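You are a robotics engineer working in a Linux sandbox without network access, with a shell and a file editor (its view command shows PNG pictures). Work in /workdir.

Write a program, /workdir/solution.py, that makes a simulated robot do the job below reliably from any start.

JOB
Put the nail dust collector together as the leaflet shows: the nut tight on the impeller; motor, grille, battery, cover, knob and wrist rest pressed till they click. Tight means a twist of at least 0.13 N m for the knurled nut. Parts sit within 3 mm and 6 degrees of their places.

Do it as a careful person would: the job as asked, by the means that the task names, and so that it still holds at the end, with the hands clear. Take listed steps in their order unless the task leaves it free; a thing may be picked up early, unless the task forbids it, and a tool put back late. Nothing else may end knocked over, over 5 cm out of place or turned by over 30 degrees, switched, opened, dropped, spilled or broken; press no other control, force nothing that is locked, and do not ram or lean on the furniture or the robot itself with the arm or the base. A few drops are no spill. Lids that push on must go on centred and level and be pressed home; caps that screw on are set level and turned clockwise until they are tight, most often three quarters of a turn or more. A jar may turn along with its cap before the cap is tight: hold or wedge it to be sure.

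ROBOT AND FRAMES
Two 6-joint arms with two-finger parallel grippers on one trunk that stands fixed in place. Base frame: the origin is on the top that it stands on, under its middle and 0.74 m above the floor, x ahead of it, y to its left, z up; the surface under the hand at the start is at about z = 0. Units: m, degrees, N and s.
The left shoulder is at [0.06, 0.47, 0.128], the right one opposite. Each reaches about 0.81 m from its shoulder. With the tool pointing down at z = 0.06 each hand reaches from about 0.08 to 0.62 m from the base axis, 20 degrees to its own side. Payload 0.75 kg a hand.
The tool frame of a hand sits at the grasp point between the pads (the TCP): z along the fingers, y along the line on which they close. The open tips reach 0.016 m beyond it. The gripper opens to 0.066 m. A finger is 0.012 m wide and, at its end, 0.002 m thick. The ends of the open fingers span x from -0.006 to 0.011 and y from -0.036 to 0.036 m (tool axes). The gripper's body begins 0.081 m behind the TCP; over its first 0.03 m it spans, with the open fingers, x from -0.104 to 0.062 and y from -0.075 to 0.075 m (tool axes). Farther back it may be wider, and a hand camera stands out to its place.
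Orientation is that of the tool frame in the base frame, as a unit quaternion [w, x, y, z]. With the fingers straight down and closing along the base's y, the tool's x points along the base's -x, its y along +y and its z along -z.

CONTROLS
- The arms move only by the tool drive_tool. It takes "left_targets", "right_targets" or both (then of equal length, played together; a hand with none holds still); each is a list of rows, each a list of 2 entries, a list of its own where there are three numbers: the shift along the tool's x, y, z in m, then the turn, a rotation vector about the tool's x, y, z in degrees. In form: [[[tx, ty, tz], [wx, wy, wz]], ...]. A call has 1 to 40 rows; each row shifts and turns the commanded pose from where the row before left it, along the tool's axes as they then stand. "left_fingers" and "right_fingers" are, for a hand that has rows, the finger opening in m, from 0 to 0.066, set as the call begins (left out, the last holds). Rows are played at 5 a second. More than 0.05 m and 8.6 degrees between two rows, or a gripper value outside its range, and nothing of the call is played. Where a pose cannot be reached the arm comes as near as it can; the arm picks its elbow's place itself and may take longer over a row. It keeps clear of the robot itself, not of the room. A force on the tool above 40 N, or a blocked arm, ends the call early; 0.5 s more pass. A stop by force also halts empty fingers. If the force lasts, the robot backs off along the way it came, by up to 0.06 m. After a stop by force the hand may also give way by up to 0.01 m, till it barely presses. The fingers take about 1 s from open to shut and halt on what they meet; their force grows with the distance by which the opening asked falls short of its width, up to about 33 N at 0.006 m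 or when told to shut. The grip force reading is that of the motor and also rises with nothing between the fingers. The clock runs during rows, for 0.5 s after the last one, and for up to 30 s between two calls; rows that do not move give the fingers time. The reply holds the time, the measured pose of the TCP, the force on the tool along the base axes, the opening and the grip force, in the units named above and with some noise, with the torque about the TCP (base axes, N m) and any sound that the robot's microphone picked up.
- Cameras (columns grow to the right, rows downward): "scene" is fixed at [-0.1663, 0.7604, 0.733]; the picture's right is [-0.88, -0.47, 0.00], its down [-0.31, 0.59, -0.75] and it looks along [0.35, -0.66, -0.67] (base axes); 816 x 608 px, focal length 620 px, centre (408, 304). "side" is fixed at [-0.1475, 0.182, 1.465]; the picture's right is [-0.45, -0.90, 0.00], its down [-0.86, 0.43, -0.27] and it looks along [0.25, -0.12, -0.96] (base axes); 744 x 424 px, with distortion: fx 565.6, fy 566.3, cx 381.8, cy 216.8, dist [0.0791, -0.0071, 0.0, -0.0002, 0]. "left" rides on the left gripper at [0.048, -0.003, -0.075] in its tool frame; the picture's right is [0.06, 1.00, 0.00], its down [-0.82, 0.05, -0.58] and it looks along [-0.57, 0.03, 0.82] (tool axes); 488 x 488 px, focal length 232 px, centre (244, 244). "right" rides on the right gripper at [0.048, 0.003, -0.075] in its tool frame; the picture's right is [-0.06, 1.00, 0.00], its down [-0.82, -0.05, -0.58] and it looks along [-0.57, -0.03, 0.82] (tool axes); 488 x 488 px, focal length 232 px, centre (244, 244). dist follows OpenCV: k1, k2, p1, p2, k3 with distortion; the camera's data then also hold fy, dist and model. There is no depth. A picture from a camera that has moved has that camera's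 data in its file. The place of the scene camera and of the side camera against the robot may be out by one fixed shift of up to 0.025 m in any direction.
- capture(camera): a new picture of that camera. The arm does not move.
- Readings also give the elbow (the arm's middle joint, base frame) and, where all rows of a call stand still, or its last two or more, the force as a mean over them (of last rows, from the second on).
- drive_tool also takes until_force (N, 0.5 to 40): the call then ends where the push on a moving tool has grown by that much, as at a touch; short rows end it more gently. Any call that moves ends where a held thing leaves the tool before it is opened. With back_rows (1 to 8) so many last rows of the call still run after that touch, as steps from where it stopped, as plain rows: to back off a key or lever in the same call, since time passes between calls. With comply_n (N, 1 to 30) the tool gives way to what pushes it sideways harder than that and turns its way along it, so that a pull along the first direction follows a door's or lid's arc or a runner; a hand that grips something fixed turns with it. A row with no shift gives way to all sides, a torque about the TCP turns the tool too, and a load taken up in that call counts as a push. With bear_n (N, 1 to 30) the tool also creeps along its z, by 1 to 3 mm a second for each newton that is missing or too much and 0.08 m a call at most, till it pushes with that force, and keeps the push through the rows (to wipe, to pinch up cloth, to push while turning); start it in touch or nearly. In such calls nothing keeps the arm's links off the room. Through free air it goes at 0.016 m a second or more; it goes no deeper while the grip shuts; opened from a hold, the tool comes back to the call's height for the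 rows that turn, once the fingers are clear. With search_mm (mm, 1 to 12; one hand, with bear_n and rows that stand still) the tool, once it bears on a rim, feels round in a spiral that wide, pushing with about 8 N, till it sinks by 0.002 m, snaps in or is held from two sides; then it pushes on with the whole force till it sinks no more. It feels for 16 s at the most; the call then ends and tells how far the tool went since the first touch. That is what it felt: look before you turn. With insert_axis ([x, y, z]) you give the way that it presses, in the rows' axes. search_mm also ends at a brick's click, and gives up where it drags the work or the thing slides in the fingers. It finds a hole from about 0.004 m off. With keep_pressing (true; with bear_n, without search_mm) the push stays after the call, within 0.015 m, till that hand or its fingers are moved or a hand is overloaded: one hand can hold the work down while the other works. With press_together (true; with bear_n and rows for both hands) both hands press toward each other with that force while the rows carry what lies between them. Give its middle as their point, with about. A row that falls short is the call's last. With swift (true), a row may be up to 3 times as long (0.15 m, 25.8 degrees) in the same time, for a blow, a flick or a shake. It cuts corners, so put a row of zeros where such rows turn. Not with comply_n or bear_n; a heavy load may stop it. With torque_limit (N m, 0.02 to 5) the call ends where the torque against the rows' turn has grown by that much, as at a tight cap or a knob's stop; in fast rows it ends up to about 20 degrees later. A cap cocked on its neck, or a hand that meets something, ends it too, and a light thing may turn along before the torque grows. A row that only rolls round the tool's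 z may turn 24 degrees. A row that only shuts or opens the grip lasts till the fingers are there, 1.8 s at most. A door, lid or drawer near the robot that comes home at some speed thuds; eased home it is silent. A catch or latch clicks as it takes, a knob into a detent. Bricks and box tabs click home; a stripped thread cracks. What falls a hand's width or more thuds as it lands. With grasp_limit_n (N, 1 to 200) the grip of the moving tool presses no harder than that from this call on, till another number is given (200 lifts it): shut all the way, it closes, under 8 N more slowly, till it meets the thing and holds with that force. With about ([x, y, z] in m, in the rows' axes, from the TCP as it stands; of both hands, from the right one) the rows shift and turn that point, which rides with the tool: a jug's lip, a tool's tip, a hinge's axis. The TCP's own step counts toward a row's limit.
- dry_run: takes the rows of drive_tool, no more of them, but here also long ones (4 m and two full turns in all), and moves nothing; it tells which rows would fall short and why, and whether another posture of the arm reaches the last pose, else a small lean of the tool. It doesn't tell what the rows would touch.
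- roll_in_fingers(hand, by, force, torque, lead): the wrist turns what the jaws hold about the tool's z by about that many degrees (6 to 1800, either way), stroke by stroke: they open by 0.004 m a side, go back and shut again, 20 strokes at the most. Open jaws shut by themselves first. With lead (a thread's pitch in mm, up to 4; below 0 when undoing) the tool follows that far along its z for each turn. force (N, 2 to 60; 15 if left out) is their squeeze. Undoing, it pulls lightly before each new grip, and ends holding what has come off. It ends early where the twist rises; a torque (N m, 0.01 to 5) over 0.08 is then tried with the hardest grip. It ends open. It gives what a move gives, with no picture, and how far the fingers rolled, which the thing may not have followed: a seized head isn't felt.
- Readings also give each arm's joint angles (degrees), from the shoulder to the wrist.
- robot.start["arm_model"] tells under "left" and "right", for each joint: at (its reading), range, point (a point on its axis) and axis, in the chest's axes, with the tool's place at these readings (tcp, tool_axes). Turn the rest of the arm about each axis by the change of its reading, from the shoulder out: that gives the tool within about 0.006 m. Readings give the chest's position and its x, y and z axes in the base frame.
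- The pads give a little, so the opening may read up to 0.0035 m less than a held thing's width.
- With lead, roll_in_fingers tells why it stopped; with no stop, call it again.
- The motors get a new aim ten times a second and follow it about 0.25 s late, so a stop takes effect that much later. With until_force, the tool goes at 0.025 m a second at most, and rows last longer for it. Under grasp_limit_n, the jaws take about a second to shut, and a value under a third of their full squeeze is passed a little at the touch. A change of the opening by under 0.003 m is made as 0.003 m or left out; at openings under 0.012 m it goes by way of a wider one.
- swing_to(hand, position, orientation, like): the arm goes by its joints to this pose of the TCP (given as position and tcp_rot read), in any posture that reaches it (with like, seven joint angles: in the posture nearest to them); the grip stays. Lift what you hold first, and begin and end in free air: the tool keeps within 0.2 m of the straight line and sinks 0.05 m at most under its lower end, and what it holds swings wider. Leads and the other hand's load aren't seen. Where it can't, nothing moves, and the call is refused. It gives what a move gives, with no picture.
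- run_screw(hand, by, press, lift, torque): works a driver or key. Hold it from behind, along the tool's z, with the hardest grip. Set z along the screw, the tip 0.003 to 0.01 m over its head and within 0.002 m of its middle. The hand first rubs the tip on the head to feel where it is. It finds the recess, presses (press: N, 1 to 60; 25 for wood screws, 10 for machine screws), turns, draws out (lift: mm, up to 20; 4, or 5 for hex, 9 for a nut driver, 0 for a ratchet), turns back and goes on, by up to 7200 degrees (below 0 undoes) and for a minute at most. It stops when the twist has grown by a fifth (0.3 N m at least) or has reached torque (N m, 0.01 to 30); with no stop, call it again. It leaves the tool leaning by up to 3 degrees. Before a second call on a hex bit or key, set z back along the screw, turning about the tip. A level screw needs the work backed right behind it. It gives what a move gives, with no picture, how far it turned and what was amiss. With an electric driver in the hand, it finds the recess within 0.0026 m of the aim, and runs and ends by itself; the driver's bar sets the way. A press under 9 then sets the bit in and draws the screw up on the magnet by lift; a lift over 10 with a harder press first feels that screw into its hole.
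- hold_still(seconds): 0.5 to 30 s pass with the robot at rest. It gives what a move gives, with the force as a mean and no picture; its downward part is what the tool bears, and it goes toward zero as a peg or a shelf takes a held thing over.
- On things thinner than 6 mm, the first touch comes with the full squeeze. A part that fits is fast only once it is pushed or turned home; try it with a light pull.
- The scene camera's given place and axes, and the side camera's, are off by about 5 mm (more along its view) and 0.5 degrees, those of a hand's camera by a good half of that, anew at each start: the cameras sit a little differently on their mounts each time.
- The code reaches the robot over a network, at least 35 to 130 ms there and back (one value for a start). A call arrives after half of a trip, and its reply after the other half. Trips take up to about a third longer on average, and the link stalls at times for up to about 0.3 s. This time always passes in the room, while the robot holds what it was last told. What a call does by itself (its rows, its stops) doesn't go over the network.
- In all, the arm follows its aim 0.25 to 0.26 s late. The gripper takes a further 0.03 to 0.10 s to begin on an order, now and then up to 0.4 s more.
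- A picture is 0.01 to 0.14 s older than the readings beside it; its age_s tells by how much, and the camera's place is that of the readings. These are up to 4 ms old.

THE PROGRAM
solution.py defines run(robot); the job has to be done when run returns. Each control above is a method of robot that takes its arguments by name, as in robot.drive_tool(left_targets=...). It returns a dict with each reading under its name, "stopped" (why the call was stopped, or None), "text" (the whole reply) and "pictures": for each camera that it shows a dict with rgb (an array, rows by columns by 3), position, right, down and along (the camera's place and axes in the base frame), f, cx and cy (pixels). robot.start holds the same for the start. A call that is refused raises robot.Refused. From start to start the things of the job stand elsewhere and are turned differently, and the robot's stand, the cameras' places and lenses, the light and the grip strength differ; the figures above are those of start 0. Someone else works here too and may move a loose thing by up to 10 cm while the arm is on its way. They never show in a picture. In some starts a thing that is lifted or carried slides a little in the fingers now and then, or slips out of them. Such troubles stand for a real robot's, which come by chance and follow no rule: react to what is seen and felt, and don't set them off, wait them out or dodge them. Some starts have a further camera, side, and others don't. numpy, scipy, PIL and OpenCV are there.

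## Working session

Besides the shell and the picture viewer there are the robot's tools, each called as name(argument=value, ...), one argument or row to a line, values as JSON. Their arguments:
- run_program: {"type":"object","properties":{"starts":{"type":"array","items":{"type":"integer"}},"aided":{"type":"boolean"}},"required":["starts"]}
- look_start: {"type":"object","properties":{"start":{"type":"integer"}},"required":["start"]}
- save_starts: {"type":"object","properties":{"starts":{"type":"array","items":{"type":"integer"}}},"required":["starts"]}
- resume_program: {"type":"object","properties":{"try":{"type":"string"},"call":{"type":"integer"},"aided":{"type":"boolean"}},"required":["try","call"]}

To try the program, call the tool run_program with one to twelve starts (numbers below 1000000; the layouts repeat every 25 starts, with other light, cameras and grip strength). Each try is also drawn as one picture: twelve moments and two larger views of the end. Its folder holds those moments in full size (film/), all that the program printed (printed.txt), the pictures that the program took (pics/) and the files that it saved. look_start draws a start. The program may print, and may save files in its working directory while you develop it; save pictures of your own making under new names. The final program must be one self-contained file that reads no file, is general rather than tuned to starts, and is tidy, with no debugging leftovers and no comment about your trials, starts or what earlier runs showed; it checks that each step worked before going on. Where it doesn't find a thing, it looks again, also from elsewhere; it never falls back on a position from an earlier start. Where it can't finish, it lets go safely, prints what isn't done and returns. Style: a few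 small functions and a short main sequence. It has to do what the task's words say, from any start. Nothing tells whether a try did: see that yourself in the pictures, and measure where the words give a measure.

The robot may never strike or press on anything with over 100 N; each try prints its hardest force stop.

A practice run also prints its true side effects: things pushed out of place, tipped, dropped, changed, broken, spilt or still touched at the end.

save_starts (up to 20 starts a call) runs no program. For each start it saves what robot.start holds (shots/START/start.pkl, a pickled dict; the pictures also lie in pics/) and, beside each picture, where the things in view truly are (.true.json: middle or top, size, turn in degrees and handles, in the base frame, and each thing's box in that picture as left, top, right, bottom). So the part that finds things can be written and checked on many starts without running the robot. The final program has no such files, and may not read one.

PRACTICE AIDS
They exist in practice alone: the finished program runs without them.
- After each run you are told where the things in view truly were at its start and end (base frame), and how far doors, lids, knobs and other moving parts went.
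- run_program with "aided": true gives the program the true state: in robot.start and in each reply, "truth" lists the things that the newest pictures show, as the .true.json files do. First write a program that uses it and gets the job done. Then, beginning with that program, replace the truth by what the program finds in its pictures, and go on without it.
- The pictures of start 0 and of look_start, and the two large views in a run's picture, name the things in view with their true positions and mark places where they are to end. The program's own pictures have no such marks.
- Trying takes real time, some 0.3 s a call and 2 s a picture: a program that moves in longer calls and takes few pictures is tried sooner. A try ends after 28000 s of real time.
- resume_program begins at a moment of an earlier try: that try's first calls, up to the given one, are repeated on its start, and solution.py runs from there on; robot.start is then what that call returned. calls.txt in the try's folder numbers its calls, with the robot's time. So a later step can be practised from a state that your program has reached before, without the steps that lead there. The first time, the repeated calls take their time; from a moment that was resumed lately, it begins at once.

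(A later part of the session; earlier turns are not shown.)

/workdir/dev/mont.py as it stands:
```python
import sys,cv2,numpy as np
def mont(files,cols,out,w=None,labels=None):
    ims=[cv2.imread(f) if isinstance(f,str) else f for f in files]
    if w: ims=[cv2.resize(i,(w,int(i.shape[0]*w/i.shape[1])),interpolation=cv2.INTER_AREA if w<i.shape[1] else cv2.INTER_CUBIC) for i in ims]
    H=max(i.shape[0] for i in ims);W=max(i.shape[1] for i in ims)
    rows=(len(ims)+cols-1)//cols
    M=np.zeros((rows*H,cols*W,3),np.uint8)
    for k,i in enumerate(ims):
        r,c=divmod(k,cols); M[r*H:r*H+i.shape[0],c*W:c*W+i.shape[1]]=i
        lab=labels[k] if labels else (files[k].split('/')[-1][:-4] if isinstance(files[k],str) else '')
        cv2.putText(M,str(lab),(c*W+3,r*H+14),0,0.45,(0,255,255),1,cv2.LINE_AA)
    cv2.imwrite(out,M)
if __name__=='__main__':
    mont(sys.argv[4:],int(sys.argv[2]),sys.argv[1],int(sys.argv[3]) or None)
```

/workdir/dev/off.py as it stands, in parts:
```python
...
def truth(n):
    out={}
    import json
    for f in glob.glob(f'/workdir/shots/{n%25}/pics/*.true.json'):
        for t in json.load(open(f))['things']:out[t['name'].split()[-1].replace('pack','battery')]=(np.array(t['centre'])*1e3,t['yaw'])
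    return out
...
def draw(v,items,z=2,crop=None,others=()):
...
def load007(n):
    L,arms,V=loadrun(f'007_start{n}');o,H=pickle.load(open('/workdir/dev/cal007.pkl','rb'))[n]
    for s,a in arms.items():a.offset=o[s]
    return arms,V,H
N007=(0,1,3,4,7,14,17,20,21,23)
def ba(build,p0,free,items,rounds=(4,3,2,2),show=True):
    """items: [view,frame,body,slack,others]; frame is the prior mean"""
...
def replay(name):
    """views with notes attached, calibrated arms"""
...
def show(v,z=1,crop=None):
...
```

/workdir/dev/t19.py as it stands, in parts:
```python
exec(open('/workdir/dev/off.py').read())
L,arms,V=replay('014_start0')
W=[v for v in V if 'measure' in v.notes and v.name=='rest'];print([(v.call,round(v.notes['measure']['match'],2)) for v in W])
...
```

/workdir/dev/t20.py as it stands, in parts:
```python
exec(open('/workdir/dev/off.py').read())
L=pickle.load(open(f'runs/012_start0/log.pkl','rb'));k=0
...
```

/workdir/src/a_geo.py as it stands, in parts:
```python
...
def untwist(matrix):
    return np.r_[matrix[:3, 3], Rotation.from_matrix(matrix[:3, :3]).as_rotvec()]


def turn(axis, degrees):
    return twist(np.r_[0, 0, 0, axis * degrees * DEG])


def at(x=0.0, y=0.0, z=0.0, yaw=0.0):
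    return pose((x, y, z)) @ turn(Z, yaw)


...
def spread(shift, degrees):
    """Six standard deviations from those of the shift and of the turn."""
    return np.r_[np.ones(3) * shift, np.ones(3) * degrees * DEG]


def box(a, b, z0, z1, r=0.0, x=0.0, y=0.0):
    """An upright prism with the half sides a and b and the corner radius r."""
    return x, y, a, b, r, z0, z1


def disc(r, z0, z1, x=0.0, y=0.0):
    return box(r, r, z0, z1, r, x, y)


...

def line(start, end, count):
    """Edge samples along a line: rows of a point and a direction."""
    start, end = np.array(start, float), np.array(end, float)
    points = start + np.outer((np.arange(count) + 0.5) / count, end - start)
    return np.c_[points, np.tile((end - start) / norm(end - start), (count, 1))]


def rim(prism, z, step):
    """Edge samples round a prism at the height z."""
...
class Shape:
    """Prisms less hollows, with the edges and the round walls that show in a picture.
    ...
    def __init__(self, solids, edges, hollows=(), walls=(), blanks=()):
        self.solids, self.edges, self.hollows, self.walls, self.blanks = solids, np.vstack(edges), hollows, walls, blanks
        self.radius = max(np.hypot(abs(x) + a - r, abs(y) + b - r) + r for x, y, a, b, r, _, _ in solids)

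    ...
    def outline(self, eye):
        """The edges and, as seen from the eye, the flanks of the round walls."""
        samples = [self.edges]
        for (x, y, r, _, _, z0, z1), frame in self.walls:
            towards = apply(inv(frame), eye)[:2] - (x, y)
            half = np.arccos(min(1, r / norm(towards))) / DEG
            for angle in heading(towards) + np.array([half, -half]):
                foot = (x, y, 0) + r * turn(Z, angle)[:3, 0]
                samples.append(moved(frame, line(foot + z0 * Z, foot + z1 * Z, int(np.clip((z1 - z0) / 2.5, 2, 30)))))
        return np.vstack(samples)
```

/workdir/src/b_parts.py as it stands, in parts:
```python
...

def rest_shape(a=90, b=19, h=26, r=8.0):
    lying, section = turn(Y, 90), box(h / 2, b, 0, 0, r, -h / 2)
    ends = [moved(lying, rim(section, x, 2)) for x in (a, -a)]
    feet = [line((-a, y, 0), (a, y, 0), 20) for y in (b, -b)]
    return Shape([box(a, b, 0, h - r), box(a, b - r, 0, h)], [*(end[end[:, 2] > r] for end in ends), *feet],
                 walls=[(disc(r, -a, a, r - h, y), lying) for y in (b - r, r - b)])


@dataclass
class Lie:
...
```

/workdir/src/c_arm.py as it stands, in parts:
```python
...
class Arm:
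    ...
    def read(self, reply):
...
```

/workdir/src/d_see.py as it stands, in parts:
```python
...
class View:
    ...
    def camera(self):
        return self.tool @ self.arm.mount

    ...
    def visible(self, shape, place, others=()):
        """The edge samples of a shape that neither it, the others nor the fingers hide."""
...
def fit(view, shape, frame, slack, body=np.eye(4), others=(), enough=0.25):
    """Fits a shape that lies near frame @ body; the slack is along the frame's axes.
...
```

View /workdir/dev/m.png

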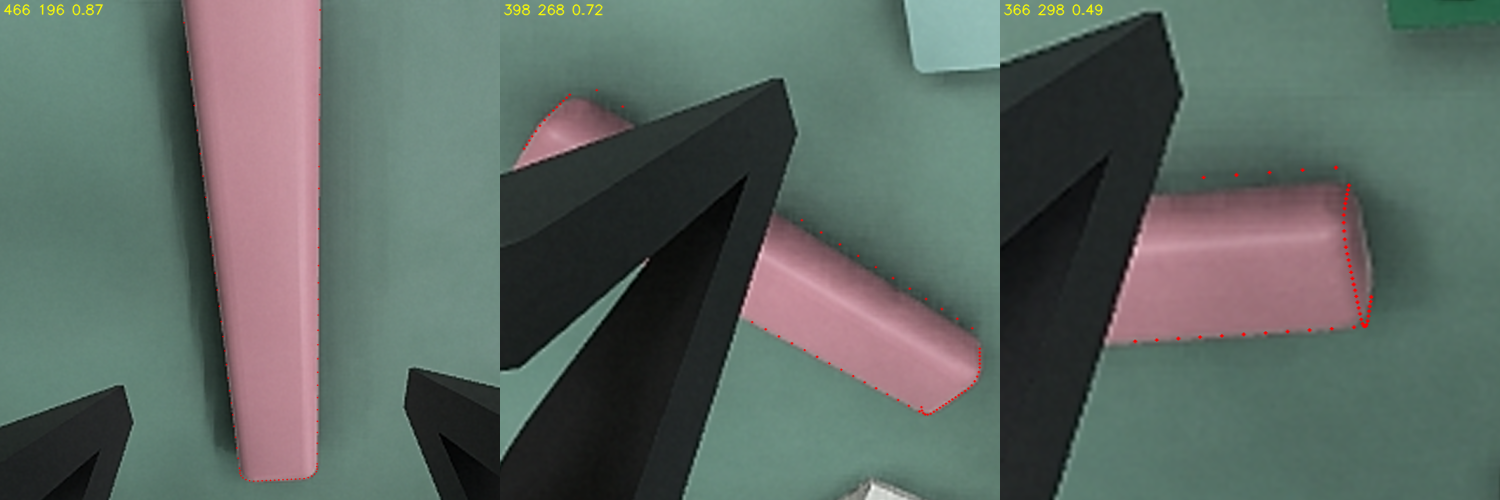

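```bash
cd /workdir; cat > dev/t21.py <<'E'
exec(open('/workdir/dev/off.py').read())
def build(a=90,b=19,h=26,r=8.,rb=8.,z0=0.):
    lying=turn(Y,90);ends=[]
    for x in(a,-a):
        for rr,zc,sg in((r,h-r,1),(rb,z0+rb,-1)):
            for s in(1,-1):
                t=np.radians(np.linspace(8,82,6));ends.append(np.c_[x+0*t,s*(b-rr+rr*np.cos(t)),zc+sg*rr*np.sin(t),0*t,-s*np.sin(t),sg*np.cos(t)])
            ends.append(line((x,rr-b,zc+sg*rr),(x,b-rr,zc+sg*rr),8))
        for s in(1,-1):ends.append(line((x,s*b,z0+rb),(x,s*b,h-r),3))
    return Shape([box(a,b,z0+rb,h-r),box(a,b-max(r,rb),z0,h)],ends,walls=[(disc(rr,-a,a,-z,s*(b-rr)),lying) for rr,z in((r,h-r),(rb,z0+rb)) for s in(1,-1)])
items=[];sh=build();ims=[];labs=[]
def add(V,T):
    for v in V:
        if len(v.visible(sh,T))>70 and norm(v.camera[:3,3]-T[:3,3])<430:
            p,m=fit(v,sh,T,spread((3,3,2),(.7,.7,2)))
            if m>.55:items.append([v,T,np.eye(4),spread((3,3,1.5),(.4,.4,2)),(),untwist(inv(T)@p)])
L,arms,V=replay('014_start0');c,yaw=truth(0)['rest'];add([v for v in V if v.call<470],at(c[0],c[1],0,yaw))
for n in N007:
    arms,V,H=load007(n);c,yaw=truth(n)['rest'];add(V,at(c[0],c[1],0,yaw))
p,P=ba(build,dict(a=90,b=19,h=26,r=8,rb=8,z0=0),['r','rb'],items)
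p,P=ba(build,p,['r','rb','b','h'],items)
p,P=ba(build,p,['r','rb','b','h','a'],items)
o=np.argsort([norm(it[0].camera[:3,3]-it[1][:3,3]) for it in items])
for k in o[:12]:ims.append(draw(items[k][0],[(build(**p),P[k])],4,60))
mont(ims,4,'/workdir/dev/m.png',380)
E
python dev/t21.py
```

```text
27 r=11.82(0.34) rb=6.96(0.45) match [0.56 0.65 0.78]
27 r=10.62(0.40) rb=1.59(0.62) b=19.27(0.06) h=20.68(0.36) match [0.52 0.68 0.78]
27 r=15.62(0.12) rb=4.52(0.76) b=19.42(0.05) h=25.05(0.48) a=88.06(0.18) match [0.43 0.53 0.63]
```

View /workdir/dev/m.png

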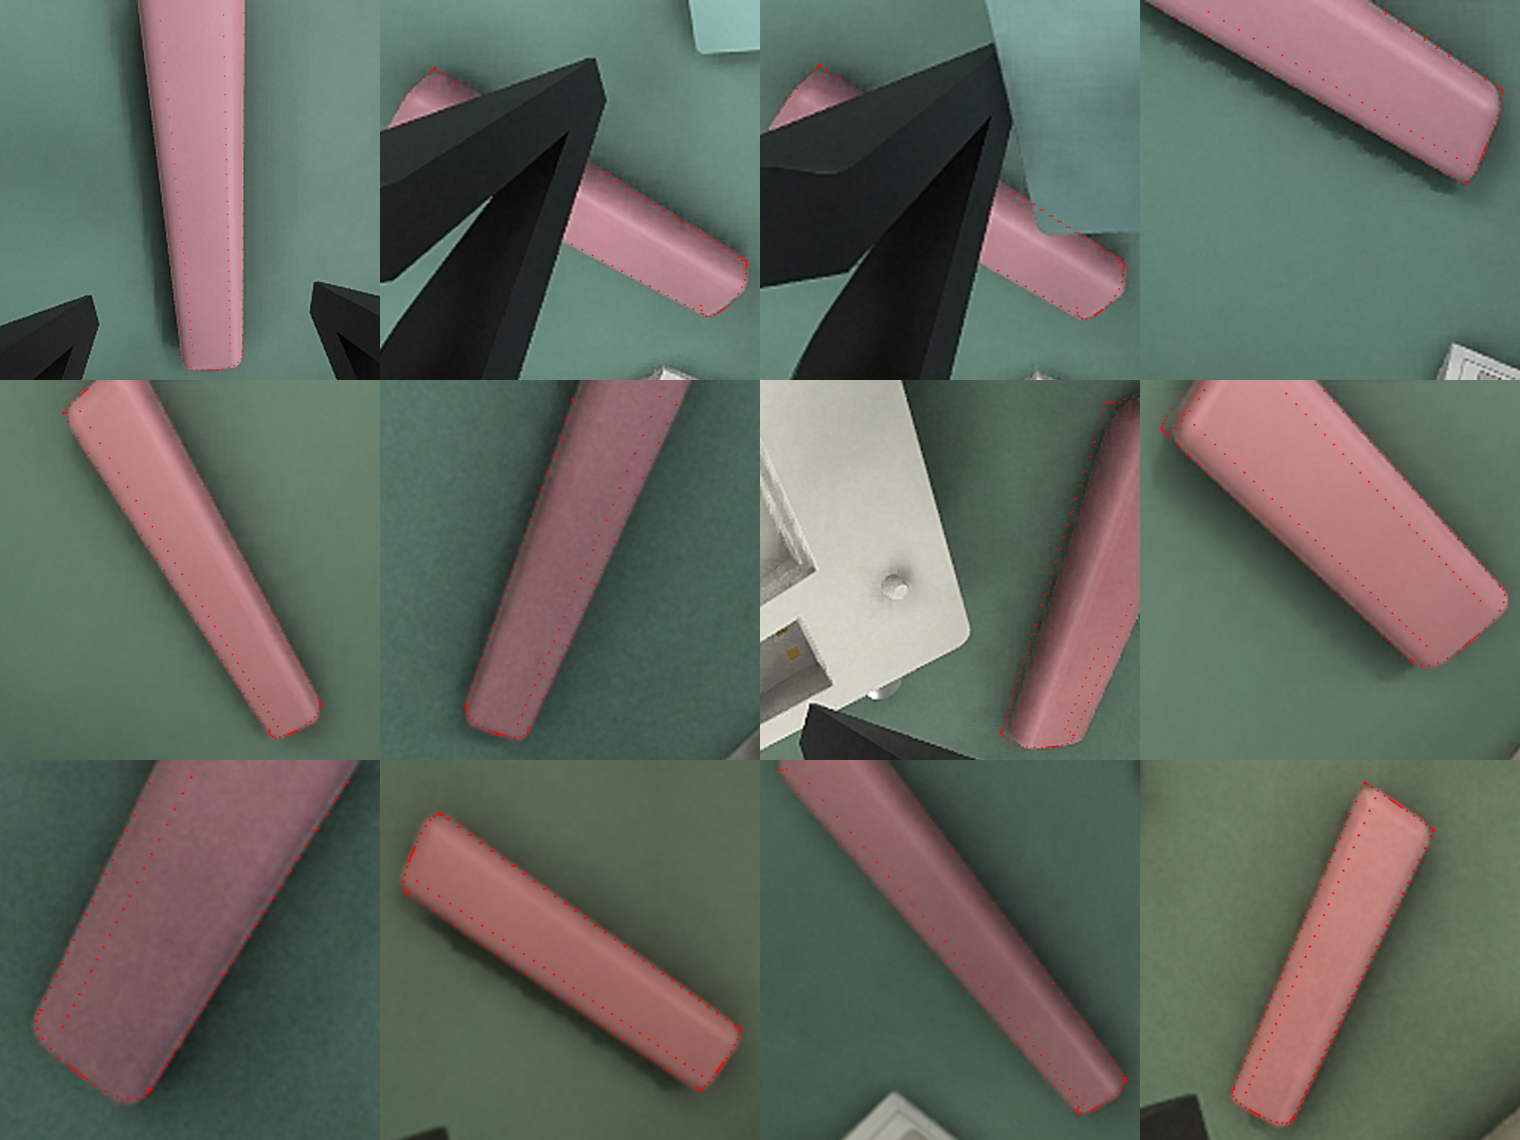

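```bash
cd /workdir; python - <<'E'
p='src/b_parts.py';s=open(p).read()
old=s[s.index('def rest_shape'):s.index('@dataclass')]
new='''def rest_shape(a=90, b=19, h=13, r=8.0):
    """A cushion: all of its edges are rounded, so that only their flanks show."""
    walls = [(disc(r, r - w, w - r, i * (u - r), j * (v - r)), at(z=h) @ frame) for i in (1, -1) for j in (1, -1)
             for u, v, w, frame in ((a, b, h, at()), (h, b, a, turn(Y, 90)), (a, h, b, turn(X, 90)))]
    core = [rim(box(a - r - 1, b - r - 1, 0, 0), z, 8) for z in (0.5, 2 * h - 0.5)]
    return Shape([box(a, b, r, 2 * h - r, r), box(a - r, b - r, 0, 2 * h)], core, walls=walls)


'''
s=s.replace(old,new)
open(p,'w').write(s)
p='src/a_geo.py';s=open(p).read()
s=s.replace('int(np.clip((z1 - z0) / 2.5, 2, 30))','int(np.clip((z1 - z0) / 2, 2, 30))')
open(p,'w').write(s)
E
cat > dev/t21.py <<'E'
exec(open('/workdir/dev/off.py').read())
build=rest_shape
items=[];sh=build();ims=[];labs=[]
def add(V,T):
    for v in V:
        if len(v.visible(sh,T))>50 and norm(v.camera[:3,3]-T[:3,3])<430:
            p,m=fit(v,sh,T,spread((3,3,2),(.7,.7,2)))
            if m>.65:items.append([v,T,np.eye(4),spread((3,3,1.5),(.4,.4,2)),(),untwist(inv(T)@p)])
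L,arms,V=replay('014_start0');c,yaw=truth(0)['rest'];add([v for v in V if v.call<470],at(c[0],c[1],0,yaw))
for n in N007:
    arms,V,H=load007(n);c,yaw=truth(n)['rest'];add(V,at(c[0],c[1],0,yaw))
for r in (5.01,7.01,9.01,11.01):ba(build,dict(a=90,b=19,h=13,r=r),['r'],items,(3,2,2))
p,P=ba(build,dict(a=90,b=19,h=13,r=8.01),['r'],items)
p2,P2=ba(build,p,['r','b','a'],items,(2,2,2))
o=np.argsort([norm(it[0].camera[:3,3]-it[1][:3,3]) for it in items])
for k in o[:12]:ims.append(draw(items[k][0],[(build(**p),P[k])],4,60))
mont(ims,4,'/workdir/dev/m.png',380)
E
python dev/t21.py
```

```text
1 r=11.59(1.09) match [0.67 0.67 0.67]
1 r=13.11(0.49) match [0.75 0.75 0.75]
1 r=13.12(0.46) match [0.58 0.58 0.58]
1 r=13.13(0.46) match [0.58 0.58 0.58]
1 r=13.13(0.46) match [0.58 0.58 0.58]
1 r=13.10(0.46) b=19.01(0.12) a=90.21(0.45) match [0.57 0.57 0.57]
```

View /workdir/dev/m.png

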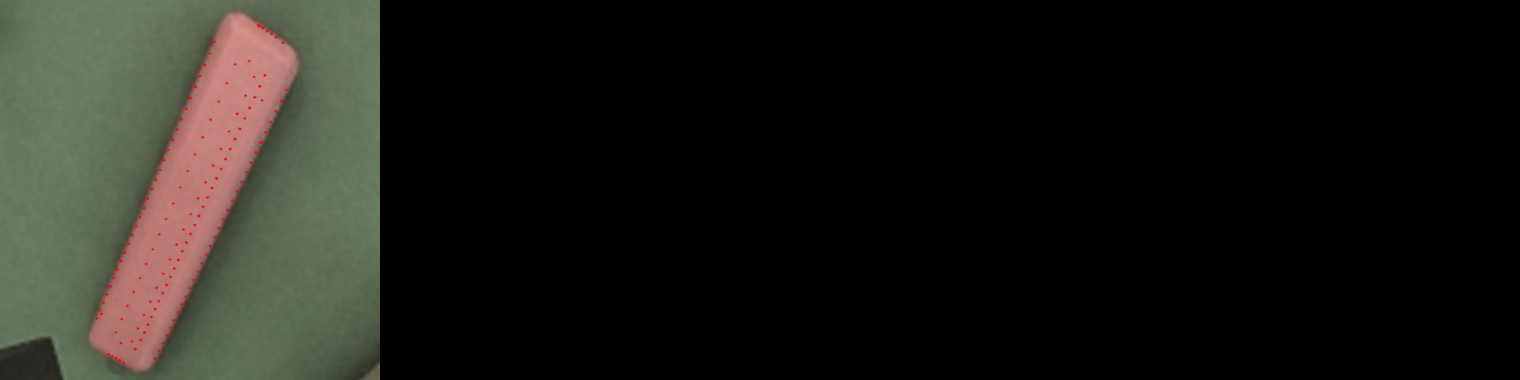

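```bash
cd /workdir; sed -i 's/for z in (0.5, 2 \* h - 0.5)\]/for z in (1.5, 2 * h - 1.5)]/' src/b_parts.py; python dev/t21.py
```

```text
31 r=10.01(0.12) match [0.58 0.79 0.94]
31 r=10.12(0.12) match [0.57 0.77 0.95]
31 r=10.26(0.12) match [0.57 0.76 0.94]
31 r=12.50(0.08) match [0.42 0.58 0.91]
31 r=10.81(0.11) match [0.5  0.67 0.88]
31 r=12.57(0.08) b=19.45(0.03) a=90.67(0.12) match [0.41 0.68 0.89]
```

View /workdir/dev/m.png

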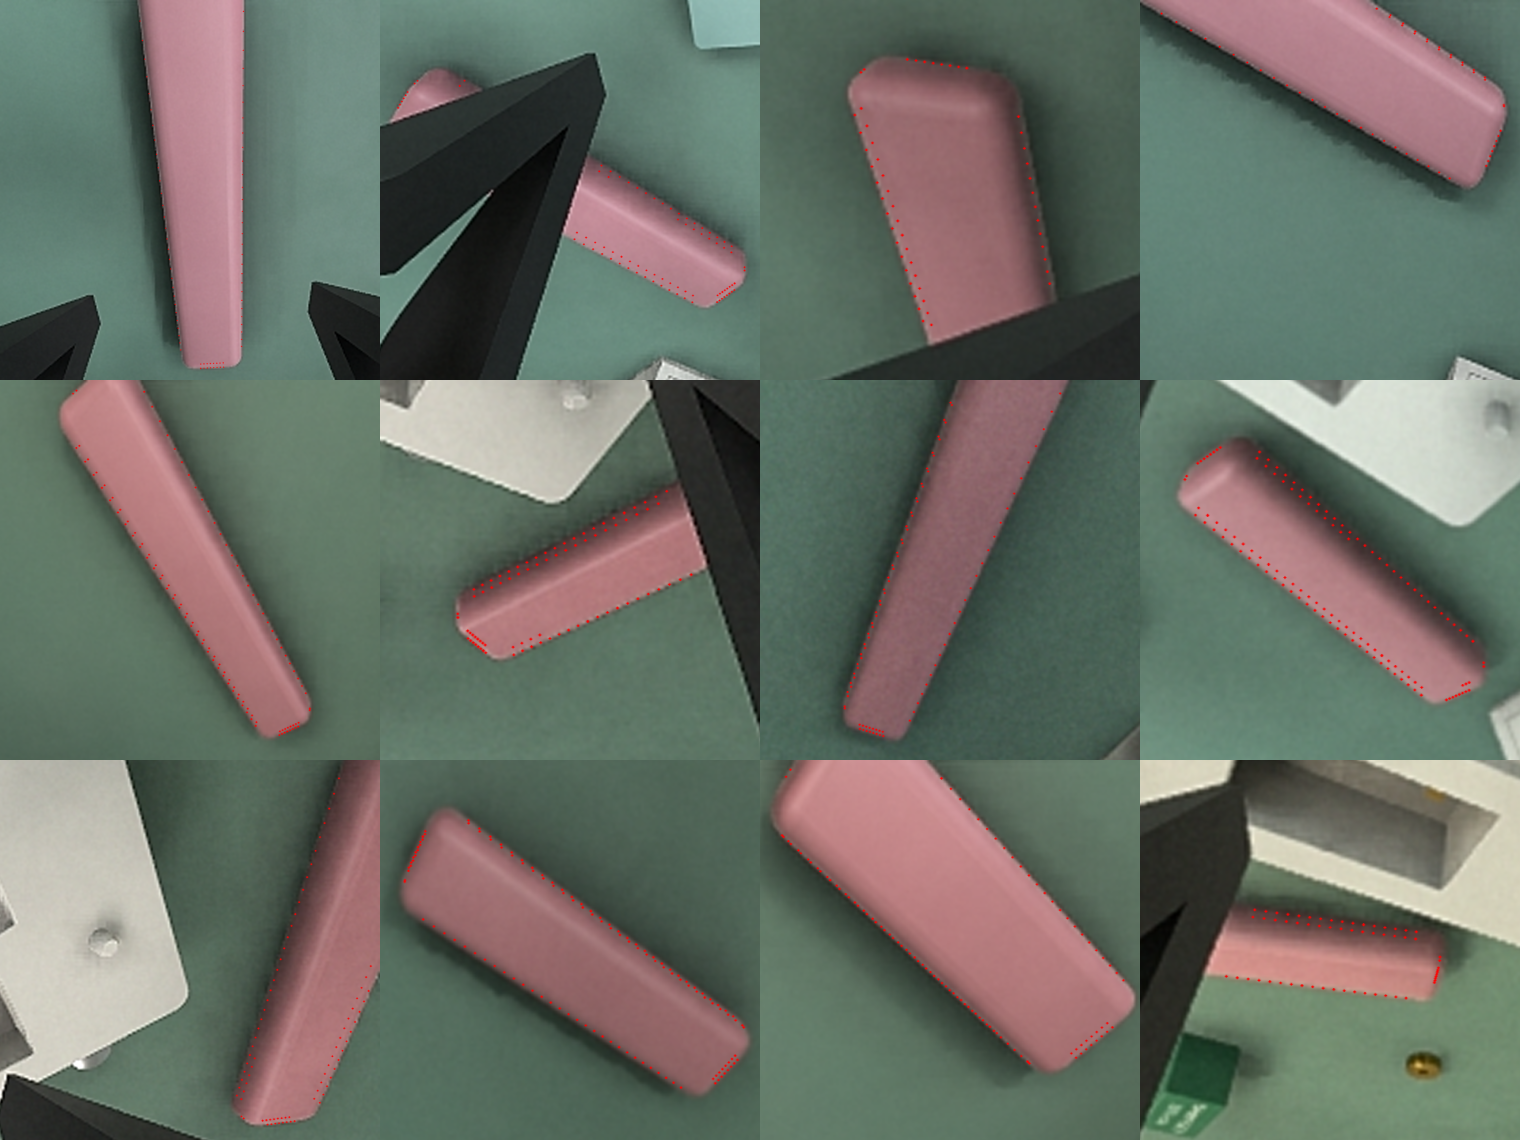

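```bash
cd /workdir; python - <<'E'
p='src/a_geo.py';s=open(p).read()
old=s[s.index('def box('):s.index('def line(')]
new='''def box(a, b, z0, z1, r=0.0, x=0.0, y=0.0, soft=0.0):
    """An upright prism with the half sides a and b, the corner radius r and rims of the radius soft."""
    return x, y, a, b, r, z0, z1, soft


def disc(r, z0, z1, x=0.0, y=0.0):
    return box(r, r, z0, z1, r, x, y)


def distance(prism, points):
    def corner(u, v, r):
        return np.hypot(np.maximum(u + r, 0), np.maximum(v + r, 0)) + np.minimum(np.maximum(u, v) + r, 0) - r

    x, y, a, b, r, z0, z1, soft = prism
    side = corner(np.abs(points[..., 0] - x) - a, np.abs(points[..., 1] - y) - b, r)
    return corner(side, np.maximum(z0 - points[..., 2], points[..., 2] - z1), soft)


'''
s=s.replace(old,new)
s=s.replace('for x, y, a, b, r, _, _ in solids','for x, y, a, b, r, *_ in solids').replace('for (x, y, r, _, _, z0, z1), frame in','for (x, y, r, _, _, z0, z1, _), frame in')
open(p,'w').write(s)
p='src/b_parts.py';s=open(p).read()
s=s.replace('Shape([box(a, b, r, 2 * h - r, r), box(a - r, b - r, 0, 2 * h)], core','Shape([box(a, b, 0, 2 * h, r, soft=r)], core')
open(p,'w').write(s)
E
grep -n side_distance src/*; python dev/t21.py
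```

```text
31 r=9.99(0.12) match [0.64 0.83 0.96]
31 r=10.08(0.12) match [0.66 0.84 0.97]
31 r=10.14(0.12) match [0.69 0.85 0.96]
31 r=10.27(0.12) match [0.64 0.85 0.96]
31 r=10.21(0.12) match [0.7  0.85 0.96]
31 r=10.26(0.18) b=19.03(0.05) a=89.95(0.13) match [0.68 0.85 0.96]
```

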